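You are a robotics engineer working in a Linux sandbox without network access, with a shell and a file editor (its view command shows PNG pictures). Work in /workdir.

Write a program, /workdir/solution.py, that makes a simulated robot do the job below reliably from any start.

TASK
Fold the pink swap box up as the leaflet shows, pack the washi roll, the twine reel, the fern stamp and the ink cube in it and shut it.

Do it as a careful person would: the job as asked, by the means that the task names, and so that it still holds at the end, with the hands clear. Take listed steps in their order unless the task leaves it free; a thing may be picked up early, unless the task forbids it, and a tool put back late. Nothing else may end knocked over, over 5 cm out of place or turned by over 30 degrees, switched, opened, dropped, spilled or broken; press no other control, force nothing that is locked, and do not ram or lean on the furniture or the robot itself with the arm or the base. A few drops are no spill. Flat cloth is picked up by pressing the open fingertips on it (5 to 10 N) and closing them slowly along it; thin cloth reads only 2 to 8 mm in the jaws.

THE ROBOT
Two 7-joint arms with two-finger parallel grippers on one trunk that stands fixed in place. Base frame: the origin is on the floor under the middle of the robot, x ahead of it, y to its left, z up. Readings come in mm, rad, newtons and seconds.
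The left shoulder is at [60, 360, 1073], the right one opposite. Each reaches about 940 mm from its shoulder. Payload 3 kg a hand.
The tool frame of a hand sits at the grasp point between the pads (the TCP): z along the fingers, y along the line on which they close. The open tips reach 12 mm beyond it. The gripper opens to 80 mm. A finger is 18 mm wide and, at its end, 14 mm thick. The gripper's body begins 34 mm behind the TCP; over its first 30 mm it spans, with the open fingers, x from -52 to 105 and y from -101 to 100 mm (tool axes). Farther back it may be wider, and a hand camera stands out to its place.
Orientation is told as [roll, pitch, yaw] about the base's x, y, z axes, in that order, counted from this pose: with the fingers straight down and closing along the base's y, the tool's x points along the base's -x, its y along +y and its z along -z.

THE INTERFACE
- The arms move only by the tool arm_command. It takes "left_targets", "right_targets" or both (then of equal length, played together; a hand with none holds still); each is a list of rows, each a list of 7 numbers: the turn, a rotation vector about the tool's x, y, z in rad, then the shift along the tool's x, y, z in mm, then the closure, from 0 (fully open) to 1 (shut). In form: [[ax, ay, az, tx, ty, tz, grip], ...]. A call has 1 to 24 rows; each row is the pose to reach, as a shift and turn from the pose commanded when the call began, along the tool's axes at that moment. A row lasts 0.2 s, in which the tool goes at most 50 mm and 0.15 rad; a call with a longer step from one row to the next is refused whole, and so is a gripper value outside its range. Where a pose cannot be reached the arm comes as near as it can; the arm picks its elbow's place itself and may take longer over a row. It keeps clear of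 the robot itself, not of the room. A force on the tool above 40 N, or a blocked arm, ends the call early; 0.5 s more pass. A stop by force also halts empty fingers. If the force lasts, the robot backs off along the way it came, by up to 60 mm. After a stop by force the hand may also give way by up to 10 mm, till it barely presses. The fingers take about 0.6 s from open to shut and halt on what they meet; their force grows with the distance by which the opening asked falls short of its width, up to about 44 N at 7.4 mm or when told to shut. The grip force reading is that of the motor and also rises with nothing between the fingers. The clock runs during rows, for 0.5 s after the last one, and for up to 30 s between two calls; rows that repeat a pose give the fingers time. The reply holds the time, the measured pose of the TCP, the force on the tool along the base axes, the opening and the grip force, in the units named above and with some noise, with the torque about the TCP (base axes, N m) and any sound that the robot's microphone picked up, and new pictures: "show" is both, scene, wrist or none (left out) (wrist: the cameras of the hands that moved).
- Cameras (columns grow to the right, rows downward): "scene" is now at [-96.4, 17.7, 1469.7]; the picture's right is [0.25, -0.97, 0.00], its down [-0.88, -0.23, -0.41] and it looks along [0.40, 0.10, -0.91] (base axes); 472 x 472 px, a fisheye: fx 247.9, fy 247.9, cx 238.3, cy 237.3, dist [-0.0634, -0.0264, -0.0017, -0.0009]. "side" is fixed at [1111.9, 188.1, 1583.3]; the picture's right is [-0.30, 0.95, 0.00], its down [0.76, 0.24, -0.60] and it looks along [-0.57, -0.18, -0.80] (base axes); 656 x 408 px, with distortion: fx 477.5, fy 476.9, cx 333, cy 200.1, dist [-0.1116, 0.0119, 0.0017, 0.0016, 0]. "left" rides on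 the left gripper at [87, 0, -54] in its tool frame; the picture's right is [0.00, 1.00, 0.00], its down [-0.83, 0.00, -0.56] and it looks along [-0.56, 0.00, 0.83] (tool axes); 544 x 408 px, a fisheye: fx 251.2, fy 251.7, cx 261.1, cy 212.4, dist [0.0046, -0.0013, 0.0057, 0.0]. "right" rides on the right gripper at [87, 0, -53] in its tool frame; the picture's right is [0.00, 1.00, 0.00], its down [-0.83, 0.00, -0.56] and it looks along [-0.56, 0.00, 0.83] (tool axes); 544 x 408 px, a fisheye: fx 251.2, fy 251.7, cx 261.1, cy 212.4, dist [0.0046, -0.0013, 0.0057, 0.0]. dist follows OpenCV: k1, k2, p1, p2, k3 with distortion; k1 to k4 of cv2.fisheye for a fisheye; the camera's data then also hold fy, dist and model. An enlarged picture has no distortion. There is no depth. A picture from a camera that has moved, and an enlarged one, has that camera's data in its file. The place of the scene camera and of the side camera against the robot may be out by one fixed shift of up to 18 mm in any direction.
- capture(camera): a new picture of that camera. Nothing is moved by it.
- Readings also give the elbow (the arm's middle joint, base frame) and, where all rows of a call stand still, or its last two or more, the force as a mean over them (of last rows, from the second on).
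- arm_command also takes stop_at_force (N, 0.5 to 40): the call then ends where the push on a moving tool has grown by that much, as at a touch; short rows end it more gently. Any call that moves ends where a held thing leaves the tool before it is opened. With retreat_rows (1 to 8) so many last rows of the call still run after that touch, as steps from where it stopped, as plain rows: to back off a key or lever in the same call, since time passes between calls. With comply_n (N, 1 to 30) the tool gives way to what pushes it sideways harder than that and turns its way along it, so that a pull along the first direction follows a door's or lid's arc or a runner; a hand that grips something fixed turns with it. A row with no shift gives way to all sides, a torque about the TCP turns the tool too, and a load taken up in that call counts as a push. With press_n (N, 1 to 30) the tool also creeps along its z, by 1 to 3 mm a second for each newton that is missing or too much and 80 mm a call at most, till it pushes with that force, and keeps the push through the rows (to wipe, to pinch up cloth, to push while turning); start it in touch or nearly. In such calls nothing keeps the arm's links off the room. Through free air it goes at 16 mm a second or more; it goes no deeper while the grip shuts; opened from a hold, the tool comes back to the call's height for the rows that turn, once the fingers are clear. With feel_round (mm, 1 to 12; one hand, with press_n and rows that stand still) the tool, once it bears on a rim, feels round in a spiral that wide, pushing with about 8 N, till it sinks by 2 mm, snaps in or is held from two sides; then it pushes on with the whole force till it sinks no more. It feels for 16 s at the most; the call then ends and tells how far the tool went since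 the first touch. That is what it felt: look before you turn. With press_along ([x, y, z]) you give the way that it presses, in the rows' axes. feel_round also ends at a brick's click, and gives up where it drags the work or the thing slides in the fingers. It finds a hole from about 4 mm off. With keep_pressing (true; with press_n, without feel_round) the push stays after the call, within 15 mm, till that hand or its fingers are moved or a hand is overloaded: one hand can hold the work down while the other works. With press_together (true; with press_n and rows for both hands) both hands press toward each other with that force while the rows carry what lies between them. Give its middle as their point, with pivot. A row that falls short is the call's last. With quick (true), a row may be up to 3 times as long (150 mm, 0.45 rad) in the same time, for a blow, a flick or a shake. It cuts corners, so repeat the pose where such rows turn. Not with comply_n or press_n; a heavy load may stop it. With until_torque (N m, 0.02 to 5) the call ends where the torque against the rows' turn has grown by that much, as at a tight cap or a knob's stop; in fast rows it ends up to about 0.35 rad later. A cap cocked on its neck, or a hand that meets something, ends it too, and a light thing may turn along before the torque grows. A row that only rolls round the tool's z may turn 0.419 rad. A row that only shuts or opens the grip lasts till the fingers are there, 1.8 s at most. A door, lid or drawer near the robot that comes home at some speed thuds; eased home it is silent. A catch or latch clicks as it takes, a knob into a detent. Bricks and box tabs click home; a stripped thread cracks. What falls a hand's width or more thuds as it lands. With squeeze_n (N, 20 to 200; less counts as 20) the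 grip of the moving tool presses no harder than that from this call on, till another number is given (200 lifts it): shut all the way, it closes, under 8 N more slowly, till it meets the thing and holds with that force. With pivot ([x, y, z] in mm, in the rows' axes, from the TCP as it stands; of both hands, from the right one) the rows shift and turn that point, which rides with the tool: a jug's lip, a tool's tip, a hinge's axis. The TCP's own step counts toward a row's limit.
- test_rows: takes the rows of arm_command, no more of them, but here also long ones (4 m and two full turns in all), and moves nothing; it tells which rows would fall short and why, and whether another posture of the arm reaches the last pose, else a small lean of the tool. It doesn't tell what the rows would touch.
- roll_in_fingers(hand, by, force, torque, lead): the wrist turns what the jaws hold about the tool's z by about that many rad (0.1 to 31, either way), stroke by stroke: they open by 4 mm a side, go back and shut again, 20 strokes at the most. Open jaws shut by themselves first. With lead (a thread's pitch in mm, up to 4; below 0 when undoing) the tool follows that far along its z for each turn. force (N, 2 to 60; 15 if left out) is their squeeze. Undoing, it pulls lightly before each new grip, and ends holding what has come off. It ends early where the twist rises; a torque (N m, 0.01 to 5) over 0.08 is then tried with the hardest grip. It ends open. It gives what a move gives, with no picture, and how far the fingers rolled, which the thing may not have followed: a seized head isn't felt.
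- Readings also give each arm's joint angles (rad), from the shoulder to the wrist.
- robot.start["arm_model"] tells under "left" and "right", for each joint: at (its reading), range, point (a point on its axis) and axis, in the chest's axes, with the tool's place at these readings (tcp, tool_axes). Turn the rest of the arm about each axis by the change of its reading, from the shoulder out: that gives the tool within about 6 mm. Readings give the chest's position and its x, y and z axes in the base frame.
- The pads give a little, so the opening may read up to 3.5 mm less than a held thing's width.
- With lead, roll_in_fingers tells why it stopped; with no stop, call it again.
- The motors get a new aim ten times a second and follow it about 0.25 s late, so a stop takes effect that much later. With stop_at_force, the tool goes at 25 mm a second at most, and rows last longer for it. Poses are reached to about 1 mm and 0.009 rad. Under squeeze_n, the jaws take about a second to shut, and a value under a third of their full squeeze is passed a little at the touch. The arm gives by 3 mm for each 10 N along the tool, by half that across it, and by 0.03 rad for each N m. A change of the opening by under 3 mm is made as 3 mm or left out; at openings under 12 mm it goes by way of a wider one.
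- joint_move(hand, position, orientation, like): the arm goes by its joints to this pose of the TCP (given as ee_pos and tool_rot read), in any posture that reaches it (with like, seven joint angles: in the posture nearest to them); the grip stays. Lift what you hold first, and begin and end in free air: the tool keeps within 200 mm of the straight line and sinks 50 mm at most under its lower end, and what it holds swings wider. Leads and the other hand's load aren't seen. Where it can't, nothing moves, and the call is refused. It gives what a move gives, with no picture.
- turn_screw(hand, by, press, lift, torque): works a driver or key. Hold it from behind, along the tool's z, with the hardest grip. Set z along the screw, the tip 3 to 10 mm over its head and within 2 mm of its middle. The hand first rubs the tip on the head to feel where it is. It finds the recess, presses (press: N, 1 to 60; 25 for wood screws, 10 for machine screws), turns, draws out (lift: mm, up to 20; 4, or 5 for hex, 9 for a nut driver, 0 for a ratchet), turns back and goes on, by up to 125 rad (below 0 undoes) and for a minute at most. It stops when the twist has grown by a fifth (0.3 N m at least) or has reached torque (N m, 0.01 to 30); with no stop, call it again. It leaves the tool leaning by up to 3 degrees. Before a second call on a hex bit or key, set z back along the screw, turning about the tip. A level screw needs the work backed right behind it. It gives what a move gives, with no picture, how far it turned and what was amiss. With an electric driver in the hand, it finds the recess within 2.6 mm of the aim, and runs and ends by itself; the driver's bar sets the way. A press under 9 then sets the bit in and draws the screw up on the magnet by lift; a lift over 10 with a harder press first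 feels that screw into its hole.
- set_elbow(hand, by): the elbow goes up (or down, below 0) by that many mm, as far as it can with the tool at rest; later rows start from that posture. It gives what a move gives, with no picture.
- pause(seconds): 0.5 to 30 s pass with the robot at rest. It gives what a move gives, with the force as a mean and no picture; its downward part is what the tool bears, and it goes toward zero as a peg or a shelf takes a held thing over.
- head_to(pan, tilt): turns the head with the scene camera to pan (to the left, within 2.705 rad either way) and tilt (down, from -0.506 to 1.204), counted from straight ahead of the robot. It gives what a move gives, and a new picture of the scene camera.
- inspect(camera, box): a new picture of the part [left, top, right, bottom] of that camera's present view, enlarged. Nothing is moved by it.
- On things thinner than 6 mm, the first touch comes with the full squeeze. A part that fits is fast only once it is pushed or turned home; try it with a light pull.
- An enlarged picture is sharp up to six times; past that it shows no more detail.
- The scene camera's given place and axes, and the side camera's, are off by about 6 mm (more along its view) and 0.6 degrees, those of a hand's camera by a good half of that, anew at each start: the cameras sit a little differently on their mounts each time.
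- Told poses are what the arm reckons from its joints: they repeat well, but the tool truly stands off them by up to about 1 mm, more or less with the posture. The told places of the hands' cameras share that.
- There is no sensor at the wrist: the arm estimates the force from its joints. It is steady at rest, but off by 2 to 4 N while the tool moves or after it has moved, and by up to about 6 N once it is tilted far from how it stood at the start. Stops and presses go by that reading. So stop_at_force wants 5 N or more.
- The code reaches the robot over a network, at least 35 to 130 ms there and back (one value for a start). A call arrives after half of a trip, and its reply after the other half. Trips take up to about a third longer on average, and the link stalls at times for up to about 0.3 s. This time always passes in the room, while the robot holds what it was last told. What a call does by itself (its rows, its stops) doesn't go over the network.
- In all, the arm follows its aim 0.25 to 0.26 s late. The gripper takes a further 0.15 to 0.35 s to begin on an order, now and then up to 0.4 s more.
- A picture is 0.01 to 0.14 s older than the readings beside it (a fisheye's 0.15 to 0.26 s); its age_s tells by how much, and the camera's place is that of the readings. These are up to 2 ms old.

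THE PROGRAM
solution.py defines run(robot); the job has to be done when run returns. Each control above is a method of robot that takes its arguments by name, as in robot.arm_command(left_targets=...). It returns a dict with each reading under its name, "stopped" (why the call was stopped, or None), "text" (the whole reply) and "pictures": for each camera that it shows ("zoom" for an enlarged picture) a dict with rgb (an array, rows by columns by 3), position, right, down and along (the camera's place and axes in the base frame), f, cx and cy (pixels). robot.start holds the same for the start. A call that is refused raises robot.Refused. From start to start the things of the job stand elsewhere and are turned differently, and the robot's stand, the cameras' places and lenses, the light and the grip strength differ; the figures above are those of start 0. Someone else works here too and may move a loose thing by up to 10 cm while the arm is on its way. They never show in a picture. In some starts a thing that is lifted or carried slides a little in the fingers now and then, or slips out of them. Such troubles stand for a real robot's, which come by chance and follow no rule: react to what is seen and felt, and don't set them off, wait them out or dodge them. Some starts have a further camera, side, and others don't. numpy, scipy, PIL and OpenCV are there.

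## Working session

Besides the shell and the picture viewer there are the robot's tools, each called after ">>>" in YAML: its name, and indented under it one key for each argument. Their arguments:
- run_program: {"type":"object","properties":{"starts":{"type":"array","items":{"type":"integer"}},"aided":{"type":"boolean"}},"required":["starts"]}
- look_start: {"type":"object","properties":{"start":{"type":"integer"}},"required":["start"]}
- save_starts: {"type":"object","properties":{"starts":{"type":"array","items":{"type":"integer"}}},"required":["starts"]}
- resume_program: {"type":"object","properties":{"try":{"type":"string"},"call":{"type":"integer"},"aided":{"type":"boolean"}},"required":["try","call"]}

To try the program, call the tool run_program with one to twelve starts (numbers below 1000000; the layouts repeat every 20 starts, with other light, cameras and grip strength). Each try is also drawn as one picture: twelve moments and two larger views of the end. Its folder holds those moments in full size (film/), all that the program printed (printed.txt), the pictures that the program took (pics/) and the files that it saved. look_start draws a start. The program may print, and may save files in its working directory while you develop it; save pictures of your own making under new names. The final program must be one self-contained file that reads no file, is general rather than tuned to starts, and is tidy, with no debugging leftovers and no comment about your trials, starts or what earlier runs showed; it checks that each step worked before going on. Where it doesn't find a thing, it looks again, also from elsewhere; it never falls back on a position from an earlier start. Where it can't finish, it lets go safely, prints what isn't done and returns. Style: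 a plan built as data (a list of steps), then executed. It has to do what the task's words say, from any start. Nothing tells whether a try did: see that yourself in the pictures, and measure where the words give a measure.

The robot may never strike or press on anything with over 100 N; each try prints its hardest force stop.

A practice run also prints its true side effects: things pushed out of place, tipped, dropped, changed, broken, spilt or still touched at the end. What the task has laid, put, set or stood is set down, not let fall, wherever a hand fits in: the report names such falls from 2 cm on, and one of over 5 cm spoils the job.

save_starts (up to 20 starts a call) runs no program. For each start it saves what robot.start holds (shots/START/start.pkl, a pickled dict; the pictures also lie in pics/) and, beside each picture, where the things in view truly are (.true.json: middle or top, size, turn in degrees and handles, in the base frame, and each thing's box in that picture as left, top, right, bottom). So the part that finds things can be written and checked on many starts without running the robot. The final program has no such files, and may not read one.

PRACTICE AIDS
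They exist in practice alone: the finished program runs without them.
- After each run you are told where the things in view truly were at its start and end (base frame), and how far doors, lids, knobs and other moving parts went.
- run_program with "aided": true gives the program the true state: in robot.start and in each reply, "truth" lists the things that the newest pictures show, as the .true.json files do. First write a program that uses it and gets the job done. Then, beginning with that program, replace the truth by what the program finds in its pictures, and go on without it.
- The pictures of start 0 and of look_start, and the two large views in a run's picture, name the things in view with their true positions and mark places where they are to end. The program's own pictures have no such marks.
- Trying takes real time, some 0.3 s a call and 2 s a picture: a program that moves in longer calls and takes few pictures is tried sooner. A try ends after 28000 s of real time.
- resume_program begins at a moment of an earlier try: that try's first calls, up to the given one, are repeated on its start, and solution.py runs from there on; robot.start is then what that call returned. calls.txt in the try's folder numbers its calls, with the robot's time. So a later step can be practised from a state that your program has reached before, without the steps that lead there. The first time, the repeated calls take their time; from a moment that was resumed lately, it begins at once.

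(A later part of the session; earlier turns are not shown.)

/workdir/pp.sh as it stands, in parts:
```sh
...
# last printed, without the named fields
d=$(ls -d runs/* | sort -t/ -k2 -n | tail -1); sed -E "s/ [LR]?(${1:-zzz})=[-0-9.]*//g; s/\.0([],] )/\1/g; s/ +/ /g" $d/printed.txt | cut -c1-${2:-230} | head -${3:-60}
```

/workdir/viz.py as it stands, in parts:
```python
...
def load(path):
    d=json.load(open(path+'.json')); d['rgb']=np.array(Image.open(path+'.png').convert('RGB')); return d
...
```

```bash
cd /workdir && for r in 028 029 031 032; do echo == $r; sed -E 's/\.0([],] )/\1/g; s/ +/ /g; s/ [lr] tip\[[^]]*\] F\[[^]]*\] w7[0-9.]*//g' runs/${r}_start0/printed.txt | cut -c1-240 | head -42; done
```

```text
== 028
6.1 pressed | box [647, 144, 761] -1.0 tilt 0
11.1 drag | box [541, 140, 761] -2.0 tilt 0
miss [0. 0. 0.]
box [540.2 140. 760. ] -1.869237167828283
17.7 pressed | box [541, 140, 761] -2.0 tilt 0
18.6 drag | box [541, 140, 761] -2.0 tilt 0
miss [0. 0. 0.]
box [540.8 139.8 760. ] -1.689483830719863
25.4 pressed | box [541, 140, 761] -2.0 tilt 0
26.4 drag | box [541, 140, 761] -1.0 tilt 0
miss [0. 0. 0.]
box [541. 139.8 760. ] -1.4959907999175464
37.6 rocker l tip[146.8 102.4 114.9] F[ 0.8 -0.3 -0.5] w0.0 | box [541, 140, 761] -1.0 tilt 0
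42.2 tilt l tip[137.3 62.4 6.5] F[ 0.1 -0.3 -1.2] w0.0 | box [540, 140, 768] -1.0 tilt 10
43.4 under l tip[114.3 63.3 7.2] F[ 2.5 0.7 -0.9] w0.0 Rside=1.3 | box [540, 141, 768] -1.0 tilt 10
45.6 flat l tip[113.3 63.7 5. ] F[ 4.1 1. -5. ] w0.0 backwall=-1.3 frontwall=5.5 Rfrontear=1.8 Rside=11.4 | box [539, 141, 770] 0.0 tilt 6
47.9 hold l tip[113.1 63.9 4.6] F[ 4.2 1.2 -6.2] w0.0 backwall=-1.3 frontwall=3.6 Rfrontear=1.4 Rside=15.5 | box [539, 141, 767] 0.0 tilt 4
49.7 fold 60 l tip[97.8 64.3 20.2] F[ 3.1 2. -3.6] w0.0 frontwall=1.2 Rfrontear=1.4 Rside=54.1 | box [540, 141, 763] 0.0 tilt 1
51.2 fold 90 l tip[85. 62.9 26.3] F[ 5.7 0.3 -2.5] w0.0 frontwall=1.1 Rfrontear=1.4 Rside=76.8 | box [538, 142, 762] 1.0 tilt 0
53.0 fold 130 l tip[65. 63.5 22.2] F[4.7 1.5 2.6] w0.0 frontwall=0.5 Rfrontear=0.8 Rside=119.4 | box [538, 142, 761] 1.0 tilt 0
 OFF left 9.4
54.6 fold 160 l tip[57.4 63. 15.9] F[ 2.9 0.8 16.5] w0.0 Rbackear=-11.5 Rfrontear=-11.5 Rside=140.5 | box [538, 142, 761] 1.0 tilt 0
54.6 held l tip[57.4 63. 15.9] F[ 2.9 0.8 16.5] w0.0 Rbackear=-24.6 Rfrontear=-24.6 Rside=144.8 | box [539, 142, 761] 1.0 tilt 0
69.7 off l tip[132.6 122.9 104.1] F[ 0.6 -0.2 -0.7] w0.0 Rbackear=-10.3 Rfrontear=-10.3 Rside=86.1 | box [540, 142, 761] 0.0 tilt 0
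85.0 hold l tip[30.2 31.4 5.7] F[-7.9 4. 20.6] w68.0 r tip[-152.8 -168.3 110.2] F[-1.7 -0.8 -0.6] w0.0 Rbackear=-10.3 Rfrontear=-10.3 Rside=86.1 | box [540, 141, 761] 0.0 tilt 0
88.5 under l tip[30.7 31.3 5.7] F[-6.7 3.7 20.4] w68.0 r tip[-120.4 -55.2 -20.9] F[-1.4 -0.3 0. ] w0.0 Rbackear=-10.3 Rfrontear=-10.3 Rside=86.1 | box [540, 141, 761] 0.0 tilt 0
90.5 fold 10 l tip[32.6 31.1 6.2] F[-2.9 1.5 19.9] w68.0 r tip[-115.6 -56.5 -2.5] F[-3.7 -1.3 -5. ] w0.0 Lside=12.6 Rbackear=-10.3 Rfrontear=-10.3 Rside=86.1 | box [542, 140, 763] 0.0 tilt 1
92.5 fold 60 l tip[33.9 31.3 5.5] F[ 1. 3. 20.7] w68.0 r tip[-98.1 -56. 20.1] F[-4.7 -3. -1. ] w0.0 Lside=53.7 Rbackear=-10.3 Rfrontear=-10.3 Rside=86.0 | box [544, 140, 761] 0.0 tilt 0
94.0 fold 90 l tip[34.3 30.8 5.5] F[ 2.3 1.2 20.5] w67.7 r tip[-84.5 -55.5 24.6] F[-6.4 0.6 -0.8] w0.0 Lside=76.2 Rbackear=-10.3 Rfrontear=-10.3 Rside=86.0 | box [545, 140, 761] 1.0 tilt 0
95.8 fold 130 l tip[34.3 30.8 5.5] F[ 2.3 1.2 20.4] w67.7 r tip[-63.9 -53.8 20.6] F[-6.4 1.1 4.5] w0.0 Lside=121.0 Rbackear=-10.3 Rfrontear=-10.3 Rside=86.0 | box [545, 140, 761] 1.0 tilt 0
 OFF right 8.4
97.4 fold 160 l tip[34.5 30.8 5.5] F[ 3. 1.3 19.8] w67.7 r tip[-56. -53.5 14.2] F[-9.9 -3.2 14.3] w0.0 Lbackear=-16.5 Lfrontear=-16.5 Lside=142.5 Rbackear=-10.3 Rfrontear=-10.3 Rside=86.0 | box [545, 140, 761] 1.0 tilt 0
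97.4 held l tip[34.5 30.8 5.5] F[ 3. 1.3 19.8] w67.7 r tip[-56. -53.5 14.2] F[-9.9 -3.2 14.3] w0.0 Lbackear=-27.7 Lfrontear=-27.7 Lside=145.9 Rbackear=-10.3 Rfrontear=-10.3 Rside=86.0 | box [545, 140, 761] 1.0 tilt 0
114.8 off l tip[34.7 31.1 5.5] F[ 2.5 1.2 20.8] w67.7 r tip[-122.5 -181.5 117.8] F[-2.6 0.5 -1.4] w0.0 Lbackear=-12.7 Lfrontear=-12.7 Lside=86.8 Rbackear=-10.3 Rfrontear=-10.3 Rside=86.0 | box [545, 140, 761] 1.0 tilt 0
130.1 ear 30 r tip[ 41. -120.1 5.8] F[-0.3 -0.6 -0.7] w40.0 Lbackear=-12.7 Lfrontear=-12.7 Rbackear=-10.3 Rfrontear=24.0 Rside=86.2 | box [545, 140, 761] 1.0 tilt 0
131.7 ear 60 r tip[ 26.9 -104.5 5.7] F[-0.4 -3.2 -0.9] w40.0 Lbackear=-12.7 Lfrontear=-12.7 Rbackear=-10.3 Rfrontear=56.5 Rside=86.4 | box [545, 140, 762] 1.0 tilt 0
133.3 ear 90 r tip[ 17.3 -85.9 5.4] F[ 2.1 -3.1 0. ] w40.0 Lbackear=-12.7 Lfrontear=-12.7 Rbackear=-10.3 Rfrontear=94.6 Rside=87.9 | box [545, 140, 762] 1.0 tilt 0
135.0 ear 140 r tip[ 25.4 -60.7 5.9] F[-1.8 0. -0.2] w40.0 Lbackear=-12.7 Lfrontear=-12.7 Rbackear=-10.3 Rfrontear=153.1 Rside=73.8 | box [545, 140, 761] 1.0 tilt 0
144.1 off r tip[ 19.1 -92.8 66.1] F[-0.1 1.3 -1.2] w40.0 Lbackear=-12.7 Lfrontear=-12.7 Rbackear=-10.3 Rfrontear=89.4 Rside=73.4 | box [545, 140, 761] 1.0 tilt 0
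149.4 ear 30 r tip[ -40.9 -121.4 6.3] F[-4.4 -2.5 -1.1] w40.0 Lbackear=-12.7 Lfrontear=22.2 Rbackear=-10.3 Rfrontear=89.4 Rside=73.4 | box [545, 140, 762] 1.0 tilt 0
150.9 ear 60 r tip[ -27. -105.3 6.6] F[-3.5 -2.7 -1. ] w40.0 Lbackear=-12.7 Lfrontear=55.6 Lside=87.4 Rbackear=-10.3 Rfrontear=89.4 | box [545, 140, 762] 1.0 tilt 0
152.5 ear 90 r tip[-16.8 -86.5 6.7] F[-0.2 -3. -0.1] w40.0 Lbackear=-12.7 Lfrontear=94.2 Lside=89.0 Rbackear=-10.3 Rfrontear=90.7 | box [545, 140, 762] 1.0 tilt 0
== 029
215.8 side l tip[-49.6 44.5 22.4] F[-1.3 -1.8 -0.6] w50.4 Lbackear=92.1 Lfrontear=89.7 Lside=91.0 Rbackear=87.8 Rfrontear=86.7 Rside=72.9 | box [546, 141, 762] 1.0 tilt 0
217.9 off l tip[-65. 45.1 66.7] F[ 0.4 -0.3 -0.2] w50.0 Lbackear=92.1 Lfrontear=89.7 Lside=87.2 Rbackear=87.8 Rfrontear=86.7 Rside=72.9 | box [546, 141, 762] 1.0 tilt 0
222.0 side l tip[49.8 45. 22.2] F[ 3.5 -0.2 -0.1] w50.4 Lbackear=92.1 Lfrontear=89.7 Lside=87.2 Rbackear=87.8 Rfrontear=86.7 Rside=92.1 | box [546, 141, 762] 1.0 tilt 0
224.1 off l tip[64.8 45. 66.4] F[ 0.7 1.3 -0.4] w50.0 Lbackear=92.1 Lfrontear=89.7 Lside=87.2 Rbackear=87.8 Rfrontear=86.7 Rside=86.4 | box [546, 141, 762] 1.0 tilt 0
235.2 hold l tip[20.5 45. 3.1] F[-2.9 1.3 18.1] w60.1 r tip[ -70.5 -199.1 109.9] F[-0. -1. -1.1] w0.0 Lbackear=92.1 Lfrontear=89.7 Lside=87.2 Rbackear=87.8 Rfrontear=86.7 Rside=85.5 | box [546, 140, 761] 1.0 tilt 0
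238.4 under r tip[ -71.1 -171.1 -16. ] F[-2.2 -9.4 -0.9] w0.0 Lbackear=92.1 Lfrontear=89.7 Lside=87.2 Rbackear=87.8 Rfrontear=86.7 Rside=85.5 | box [546, 140, 761] 1.0 tilt 0
239.8 wall 10 r tip[ -71.6 -169.1 2.4] F[-1.5 -4.9 -1.5] w0.0 frontwall=8.0 innerwall=3.7 Lbackear=92.1 Lfrontear=89.7 Lside=87.2 Rbackear=87.8 Rfrontear=86.7 Rside=85.5 walltop=4.5 | box [547, 140, 761] 1.0 tilt 0
241.8 wall 40 r tip[ -71.6 -148.4 44.5] F[-1.1 -1.1 -3.1] w0.0 frontwall=34.2 innerwall=7.5 Lbackear=92.1 Lfrontear=89.7 Lside=87.2 Rbackear=87.8 Rfrontear=86.7 Rside=85.5 walltop=8.5 | box [547, 140, 761] 1.0 tilt 0
245.9 wall up r tip[-34.9 -85.4 81.8] F[ 1.6 -3.1 0.8] w0.0 frontwall=86.1 innerwall=6.4 Lbackear=92.1 Lfrontear=89.7 Lside=87.2 Rbackear=87.8 Rfrontear=89.0 Rside=85.4 walltop=7.4 | box [549, 140, 761] 2.0 tilt 0
247.6 roll (30, 38) r tip[-34.9 -65.2 79.9] F[ 2.1 -3.6 1.9] w0.0 frontwall=90.6 innerwall=13.0 Lbackear=92.1 Lfrontear=90.1 Lside=87.2 Rbackear=87.8 Rfrontear=90.6 Rside=85.4 walltop=19.0 | box [549, 140, 761] 2.0 tilt 0
249.5 roll (60, 34) r tip[-35.3 -50.9 65.1] F[1.4 0.3 4.1] w0.0 frontwall=90.6 innerwall=12.7 Lbackear=92.1 Lfrontear=90.2 Lside=87.2 Rbackear=87.8 Rfrontear=92.4 Rside=85.4 walltop=46.5 | box [549, 140, 761] 2.0 tilt 0
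 OFF right 4.8
251.2 roll (90, 28) r tip[-35.5 -49.6 49.8] F[1. 1.3 8.9] w0.0 frontwall=85.9 innerwall=17.9 Lbackear=92.1 Lfrontear=89.5 Lside=87.5 Rbackear=87.8 Rfrontear=91.3 Rside=86.9 walltop=80.5 | box [549, 140, 761] 2.0 tilt 0
255.0 free r tip[-35.5 -50. 47.3] F[ 2.1 -0.5 4.3] w0.0 frontwall=85.3 innerwall=12.4 Lbackear=92.1 Lfrontear=89.2 Lside=88.8 Rfrontear=90.1 Rside=89.0 walltop=90.6 | box [549, 140, 762] 2.0 tilt 0
259.1 turned r tip[-34.6 -46.2 47. ] F[-3. 0.2 0.2] w0.0 frontwall=81.2 innerwall=10.8 Lbackear=92.0 Lfrontear=89.3 Lside=87.9 Rfrontear=89.3 Rside=87.9 walltop=88.1 | box [563, 145, 761] 8.0 tilt 0
261.5 open r tip[-34.4 -65.4 48.2] F[-1.6 1. 2.8] w37.8 frontwall=64.4 innerwall=11.1 Lbackear=91.9 Lfrontear=87.7 Lside=87.2 Rfrontear=87.1 Rside=86.6 walltop=91.1 | box [562, 139, 762] 8.0 tilt 1
 OFF right 12.5
263.6 roll (120, 38) r tip[-34. -64.1 44.6] F[-7.4 -4.9 26.5] w38.5 frontwall=64.7 innerwall=11.2 Lbackear=91.9 Lfrontear=89.9 Lside=90.2 Rfrontear=89.6 Rside=90.2 walltop=98.0 | box [562, 139, 761] 8.0 tilt 0
264.9 ABORT stopped in row 4 (right hand): the force on the tool passed its limit at 44 N (the readings are from l tip[ -0.8 219.9 130.6] F[-0.6 0.5 -0.3] w59.8 r tip[-32.4 -63.8 46.1] F[-1.2 1.1 5.2] w30.2 frontwall=64.3 innerwall=9.7 Lbac
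== 031
284.1 start l tip[ 12.2 100.2 5.3] F[-3.9 -0.1 14.8] w59.8 r tip[ 1.4 -67.6 20. ] F[0. 1.2 1.2] w24.5 frontwall=90.1 innerwall=49.3 Lbackear=92.1 Lfrontear=90.7 Rbackear=87.8 Rfrontear=91.7 Rside=90.4 walltop=97.5 | box [549, 140, 762] 2.0 
 STOP stopped in row 4 (right hand): the held thing left the tool; the commanded pose is now the measured one
285.8 pinch 21 gf3.1 r tip[ 0.5 -69.7 21.7] F[ 0.8 1.7 -0.3] w21.2 frontwall=89.6 innerwall=55.5 Lbackear=92.0 Lfrontear=89.6 Rbackear=87.8 Rfrontear=90.1 Rside=90.4 walltop=97.4 | box [549, 140, 762] 2.0 tilt 0
[[1, 0, 0.0004], [0, 1, 0.0001], [-0.0004, -0.0001, 1.0]] | head pan, tilt: [0.257, 1.145] | stopped in row 4 (right hand): the held thing left the tool; the commanded pose is now the measured one
287.4 pinch 18 gf9.0 r tip[ 0.7 -71. 21.4] F[-1.6 -0. 3.2] w19.1 frontwall=89.1 innerwall=60.4 Lbackear=92.0 Lfrontear=89.5 Rbackear=87.8 Rfrontear=89.5 Rside=90.4 walltop=96.9 | box [549, 140, 761] 2.0 tilt 0
ts allow a turn about the tool's z of: [4.363, -1.745] | chest position: [-0.7, -0.1, 1073.1] | chest axes: [[1, 0, 0.0005], [0, 1, 0.0002], [-0.0005, -0.0002, 1.0]] | head pan, tilt: [0.257, 1.145]
288.7 pinch 15 gf17.1 r tip[ 0.5 -71.7 21.4] F[-1.1 3.9 0.8] w18.0 frontwall=88.5 innerwall=66.5 Lbackear=92.0 Lfrontear=89.5 Rbackear=87.8 Rfrontear=89.5 Rside=89.5 walltop=93.2 | box [549, 140, 761] 2.0 tilt 0
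ts allow a turn about the tool's z of: [4.538, -1.745] | chest position: [-0.6, -0.1, 1073.1] | chest axes: [[1, 0, 0.0004], [0, 1, 0.0001], [-0.0004, -0.0001, 1.0]] | head pan, tilt: [0.257, 1.145]
290.6 pinch 12 gf23.6 r tip[ 0.6 -72.1 23.1] F[-0.5 4.9 1.9] w15.8 backwall=0.6 frontwall=89.0 innerwall=78.2 Lbackear=92.0 Lfrontear=89.6 Rbackear=87.8 Rfrontear=89.6 Rside=88.7 walltop=85.0 | box [549, 140, 762] 2.0 tilt 1
ts allow a turn about the tool's z of: [4.712, -1.745] | chest position: [-0.6, -0.1, 1073.1] | chest axes: [[1, 0, 0.0004], [0, 1, 0.0001], [-0.0004, -0.0001, 1.0]] | head pan, tilt: [0.257, 1.145]
292.0 pinch 8 gf16.2 r tip[ 0.1 -75.7 22.6] F[-0.7 2.1 1.9] w9.4 frontwall=89.9 innerwall=109.6 Lbackear=92.0 Lfrontear=89.6 Rbackear=87.8 Rfrontear=89.6 Rside=88.1 walltop=70.5 | box [549, 140, 761] 2.0 tilt 0
ts allow a turn about the tool's z of: [4.887, -1.745] | chest position: [-0.6, -0.1, 1073.1] | chest axes: [[1, 0, 0.0004], [0, 1, 0.0001], [-0.0004, -0.0001, 1.0]] | head pan, tilt: [0.257, 1.145]
293.5 pinch 0 gf43.6 r tip[ 0.1 -75.7 22.6] F[-0.9 1.9 1.5] w9.0 frontwall=89.9 innerwall=109.7 Lbackear=92.0 Lfrontear=89.6 Rbackear=87.7 Rfrontear=89.6 Rside=88.2 walltop=70.4 | box [549, 140, 762] 2.0 tilt 0
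ts allow a turn about the tool's z of: [4.887, -1.745] | chest position: [-0.6, -0.1, 1073.1] | chest axes: [[1, 0, 0.0004], [0, 1, 0.0001], [-0.0004, -0.0001, 1.0]] | head pan, tilt: [0.257, 1.145]
296.3 off r tip[ 0.1 -76.2 76.7] F[-2. -0.7 -1.5] w40.0 frontwall=51.7 innerwall=60.3 Lbackear=92.0 Lfrontear=88.0 Rbackear=87.7 Rfrontear=88.0 Rside=86.4 walltop=55.7 | box [549, 140, 761] 2.0 tilt 0
299.1 end l tip[ 12.4 100.2 69. ] F[-0.2 0. -1.1] w59.8 r tip[ -29.9 -199.5 100.1] F[-1.6 0.6 -0.9] w40.0 frontwall=51.6 innerwall=60.3 Lbackear=92.0 Lside=87.2 Rbackear=87.7 Rside=86.4 walltop=55.7 | box [549, 140, 762] 2.0 tilt 0
== 032
292.0 start l tip[12. 99.8 5.3] F[-3.7 -0.5 14.3] w59.8 r tip[ 1. -75.6 22.7] F[-0.7 2.1 1.9] w9.4 frontwall=89.9 innerwall=109.6 Lbackear=92.0 Lside=88.1 Rbackear=87.8 Rfrontear=89.6 Rside=88.1 walltop=70.5 | box [549, 140, 761] 2.0 tilt 0
293.2 down 21 gf16.4 r tip[ 1. -75.6 22.7] F[1. 2.1 5. ] w9.4 frontwall=89.9 innerwall=109.5 Lbackear=92.0 Lside=88.2 Rbackear=87.7 Rfrontear=89.6 Rside=88.2 walltop=70.5 | box [549, 140, 761] 2.0 tilt 0
294.4 down 19 gf16.3 r tip[ 1. -75.6 22.7] F[-0.7 0.6 9.2] w9.4 frontwall=89.9 innerwall=109.5 Lbackear=92.0 Lside=88.2 Rbackear=87.7 Rfrontear=89.6 Rside=88.2 walltop=70.6 | box [549, 140, 761] 2.0 tilt 0
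 OFF right 5.6
295.5 down 17 gf16.6 r tip[ 1.1 -75.6 22.5] F[-2.7 -0.8 13.3] w9.4 frontwall=89.9 innerwall=108.2 Lbackear=92.0 Lside=88.2 Rbackear=87.7 Rfrontear=89.6 Rside=88.2 walltop=71.9 | box [549, 140, 761] 2.0 tilt 0
 OFF right 6.7
296.8 down 15 gf17.2 r tip[ 1.3 -75.7 21.6] F[-3.7 -1.6 15.1] w9.4 frontwall=89.7 innerwall=100.7 Lbackear=92.0 Lside=88.6 Rbackear=87.7 Rfrontear=89.6 Rside=88.6 walltop=79.7 | box [549, 140, 761] 2.0 tilt 0
 >> ['heard: click, click']
 OFF right 8.5
298.0 down 13 gf17.3 r tip[ 1.3 -75.5 21.4] F[-5.3 -2.7 19.3] w9.4 frontwall=90.0 innerwall=99.9 Lbackear=92.0 Lside=88.6 Rbackear=87.7 Rfrontear=89.8 Rside=88.6 walltop=80.6 | box [549, 140, 761] 2.0 tilt 0
 OFF right 9.5
299.1 down 11 gf17.0 r tip[ 1.5 -75.6 20.4] F[-5.6 -2.7 19.5] w9.4 frontwall=89.9 innerwall=99.9 Lbackear=92.0 Lside=88.6 Rbackear=87.7 Rfrontear=89.8 Rside=88.6 walltop=80.6 | box [549, 140, 761] 2.0 tilt 0
 OFF right 9.7
302.8 off r tip[ -0. -75.8 64.8] F[-3. -1.4 0.5] w39.6 frontwall=89.4 innerwall=98.6 Lbackear=92.0 Lside=88.6 Rbackear=87.7 Rfrontear=89.5 Rside=88.6 walltop=80.3 | box [549, 140, 761] 2.0 tilt 0
305.5 end l tip[ 11.8 100.2 68.6] F[ 0.4 0.8 -1.7] w59.8 r tip[ -29.8 -200.1 99.6] F[-1.1 0.1 0.8] w39.6 frontwall=89.4 Lbackear=92.0 Lside=88.6 Rbackear=87.7 Rside=88.6 walltop=80.3 | box [549, 140, 762] 2.0 tilt 0
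```

```bash
cd /workdir && sed -E 's/\.0([],] )/\1/g; s/ +/ /g; s/ [lr] tip\[[^]]*\] F\[[^]]*\] w59[0-9.]*//g; s/ [LR](back|front)ear=[-0-9.]*//g' runs/030_start0/printed.txt | cut -c1-220 | head -20; sed -n '/^def body/,/^def run/p' runs/031_start0/solution.py | cut -c1-260; python3 -c "
import pickle
s=pickle.load(open('shots/0/start.pkl','rb'))
print(s['arm_model']['left']['range'], s['arm_model']['right']['range'])"; cat shots/0/pics/000_left.true.json | head -c 1500
```

```text
251.3 held r tip[-39.4 -48.6 49.6] F[1.1 1.2 8.8] w0.0 frontwall=85.4 innerwall=17.9 Lside=87.8 Rside=87.5 walltop=83.4 | box [549, 140, 761] 2.0 tilt 0
 OFF right 4.1
259.9 off r tip[ -35.2 -137.6 92.4] F[-0.3 -0.5 -1.6] w0.0 frontwall=49.5 innerwall=7.1 Lside=87.2 Rside=86.4 walltop=46.9 | box [549, 140, 761] 2.0 tilt 0
266.9 hold r tip[ -34.8 -137.1 92.3] F[-0.1 -2.1 -1.7] w0.0 frontwall=49.5 innerwall=7.0 Rside=86.4 walltop=46.9 | box [549, 140, 761] 2.0 tilt 0
275.1 roll (55, -145, -20, 30, 60) r tip[ 0.3 -122.3 60.4] F[-0.4 -1.1 -0.8] w47.9 frontwall=60.0 innerwall=7.0 Rside=86.4 walltop=47.6 | box [549, 140, 762] 2.0 tilt 0
278.7 roll (75, -104, -20, 30, 88) r tip[ 0.7 -76.2 49.6] F[-1.5 -2.4 1.1] w58.7 frontwall=87.9 innerwall=8.9 Rside=86.4 walltop=61.6 | box [549, 140, 761] 2.0 tilt 0
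280.4 roll (90, -80.4, -20) r tip[ 1.3 -64.1 45.7] F[-2.2 -1.2 4.2] w36.0 frontwall=88.6 innerwall=11.3 Rside=86.5 walltop=71.8 | box [549, 140, 761] 2.0 tilt 0
282.3 roll (120, -80.4, -15) r tip[ 1.4 -64.7 31.7] F[-0.6 0.3 3.4] w33.1 frontwall=89.9 innerwall=15.4 Rside=90.3 walltop=96.1 | box [549, 140, 761] 2.0 tilt 0
 STOP stopped in row 5 (right hand): the held thing left the tool; the commanded pose is now the measured one
284.0 roll (150, -80.4, -5, 34) r tip[ 2. -67.5 19.9] F[-0.5 0.6 1.8] w24.5 frontwall=90.1 innerwall=49.3 Rside=90.4 walltop=97.5 | box [549, 140, 761] 2.0 tilt 0
 OFF right 6.7
286.0 roll (163, -80.4, 0, 34) r tip[ 2.2 -70.5 19.5] F[0.1 1.8 9.9] w19.8 frontwall=89.1 innerwall=60.1 Rside=90.4 walltop=97.2 | box [549, 140, 761] 2.0 tilt 0
 OFF right 11.1
288.5 pinch r tip[ 2.1 -71.4 19.1] F[-0.8 6.1 15.9] w17.3 frontwall=88.5 innerwall=73.8 Rside=88.9 walltop=88.3 | box [549, 140, 761] 2.0 tilt 0
 OFF right 11.2
292.1 off r tip[ 0.1 -76.5 64.5] F[-1.3 -0.2 -2.2] w40.3 frontwall=51.3 innerwall=43.2 Rside=86.5 walltop=55.4 | box [549, 140, 761] 2.0 tilt 0
295.6 end r tip[ -29.8 -199.4 99.8] F[-3.1 0.1 0.2] w40.3 frontwall=51.3 innerwall=43.2 Lside=87.2 Rside=86.4 walltop=55.4 | box [549, 140, 762] 2.0 tilt 0
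def body(b):
    seen(b); h='right'; X=0; b.say('start')
    for w,z in ((21,20),(18,20.5),(15,21),(12,22),(8,22),(0,22)):
        p,R=b.W((X,-80.4+max(w,9)/2,z),down(180))
        b.run({h:[(p,R,1-w/80)]},step=2,hold=3); b.say(f'pinch {w} gf{b.last["right_grasp_force"]}',h)
        print(b.last['text'][-200:].replace('\n',' | '))
    look(b)
    b.grip_to(h,40,hold=2); b.up(h,55); b.say('off',h); b.go(h,(-30,-200,100),down(150)); b.up('left',70); look(b); b.say('end')
def run(robot):
[[-2.86234, 2.86234], [-1.72788, 1.72788], [-2.86234, 2.86234], [0.10472, 3.03687], [-2.86234, 2.86234], [-0.57596, 3.12414], [-3.64774, 2.07694]] [[-2.86234, 2.86234], [-1.72788, 1.72788], [-2.86234, 2.86234], [0.10472, 3.03687], [-2.86234, 2.86234], [-0.57596, 3.12414], [-3.64774, 2.07694]]
{"time_s": 0.0, "things": [{"name": "pink swap box", "centre": [646.0, 144.0, 761.0], "size": [148.0, 158.0, 3.0], "yaw": -1.0, "tilt": 0, "foot_top_z": [760.0, 763.0], "box": [150, 70, 295, 186]}, {"name": "washi roll", "centre": [679.0, -223.0, 774.0], "size": [45.0, 45.0, 20.0], "yaw": -100.0, "tilt": 0, "foot_top_z": [764.0, 784.0], "box": [16, 158, 42, 189]}, {"name": "pink swap box inside", "top": [646.0, 146.0, 763.0], "size": [121.0, 121.0], "yaw": -1.0}, {"name": "twine reel", "centre": [665.0, -301.0, 779.0], "size": [36.0, 36.0, 30.0], "yaw": -100.0, "tilt": 0, "foot_top_z": [764.0, 794.0], "box": [-9, 158, 14, 186]}, {"name": "fern stamp", "centre": [601.0, -209.0, 775.0], "size": [48.0, 34.0, 22.0], "yaw": -96.0, "tilt": 0, "foot_top_z": [764.0, 786.0], "box": [1, 113, 37, 149]}, {"name": "ink cube", "centre": [587.0, -287.0, 774.0], "size": [34.0, 34.0, 21.0], "yaw": -105.0, "tilt": 0, "foot_top_z": [764.0, 785.0], "box": [-20, 114, 8, 148]}, {"name": "pink swap box back wall", "centre":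 [647.0, 245.0, 761.0], "moves": "turns", "axis": [1.0, -0.01, 0.0], "pivot": [647.0, 223.0, 761.0], "now": -0.0, "shut_open": [90.0, 0.0], "box": [283, 71, 336, 185]}, {"name": "box leaflet", "centre": [855.0, 217.0, 883.0], "size": [420.0, 140.0, 246.0], "yaw": -89.0, "tilt": 0, "foot_top_z": [760.0, 1006.0], "box": [115, 218, 442, 372]}, {"name": "pink swap box right side", "centre": [742.0, 143.0, 761.0], "moves": "turns", "axis": [-0.01, -1.0, 0.0], "pivot": [720.0, 143.0, 7
```

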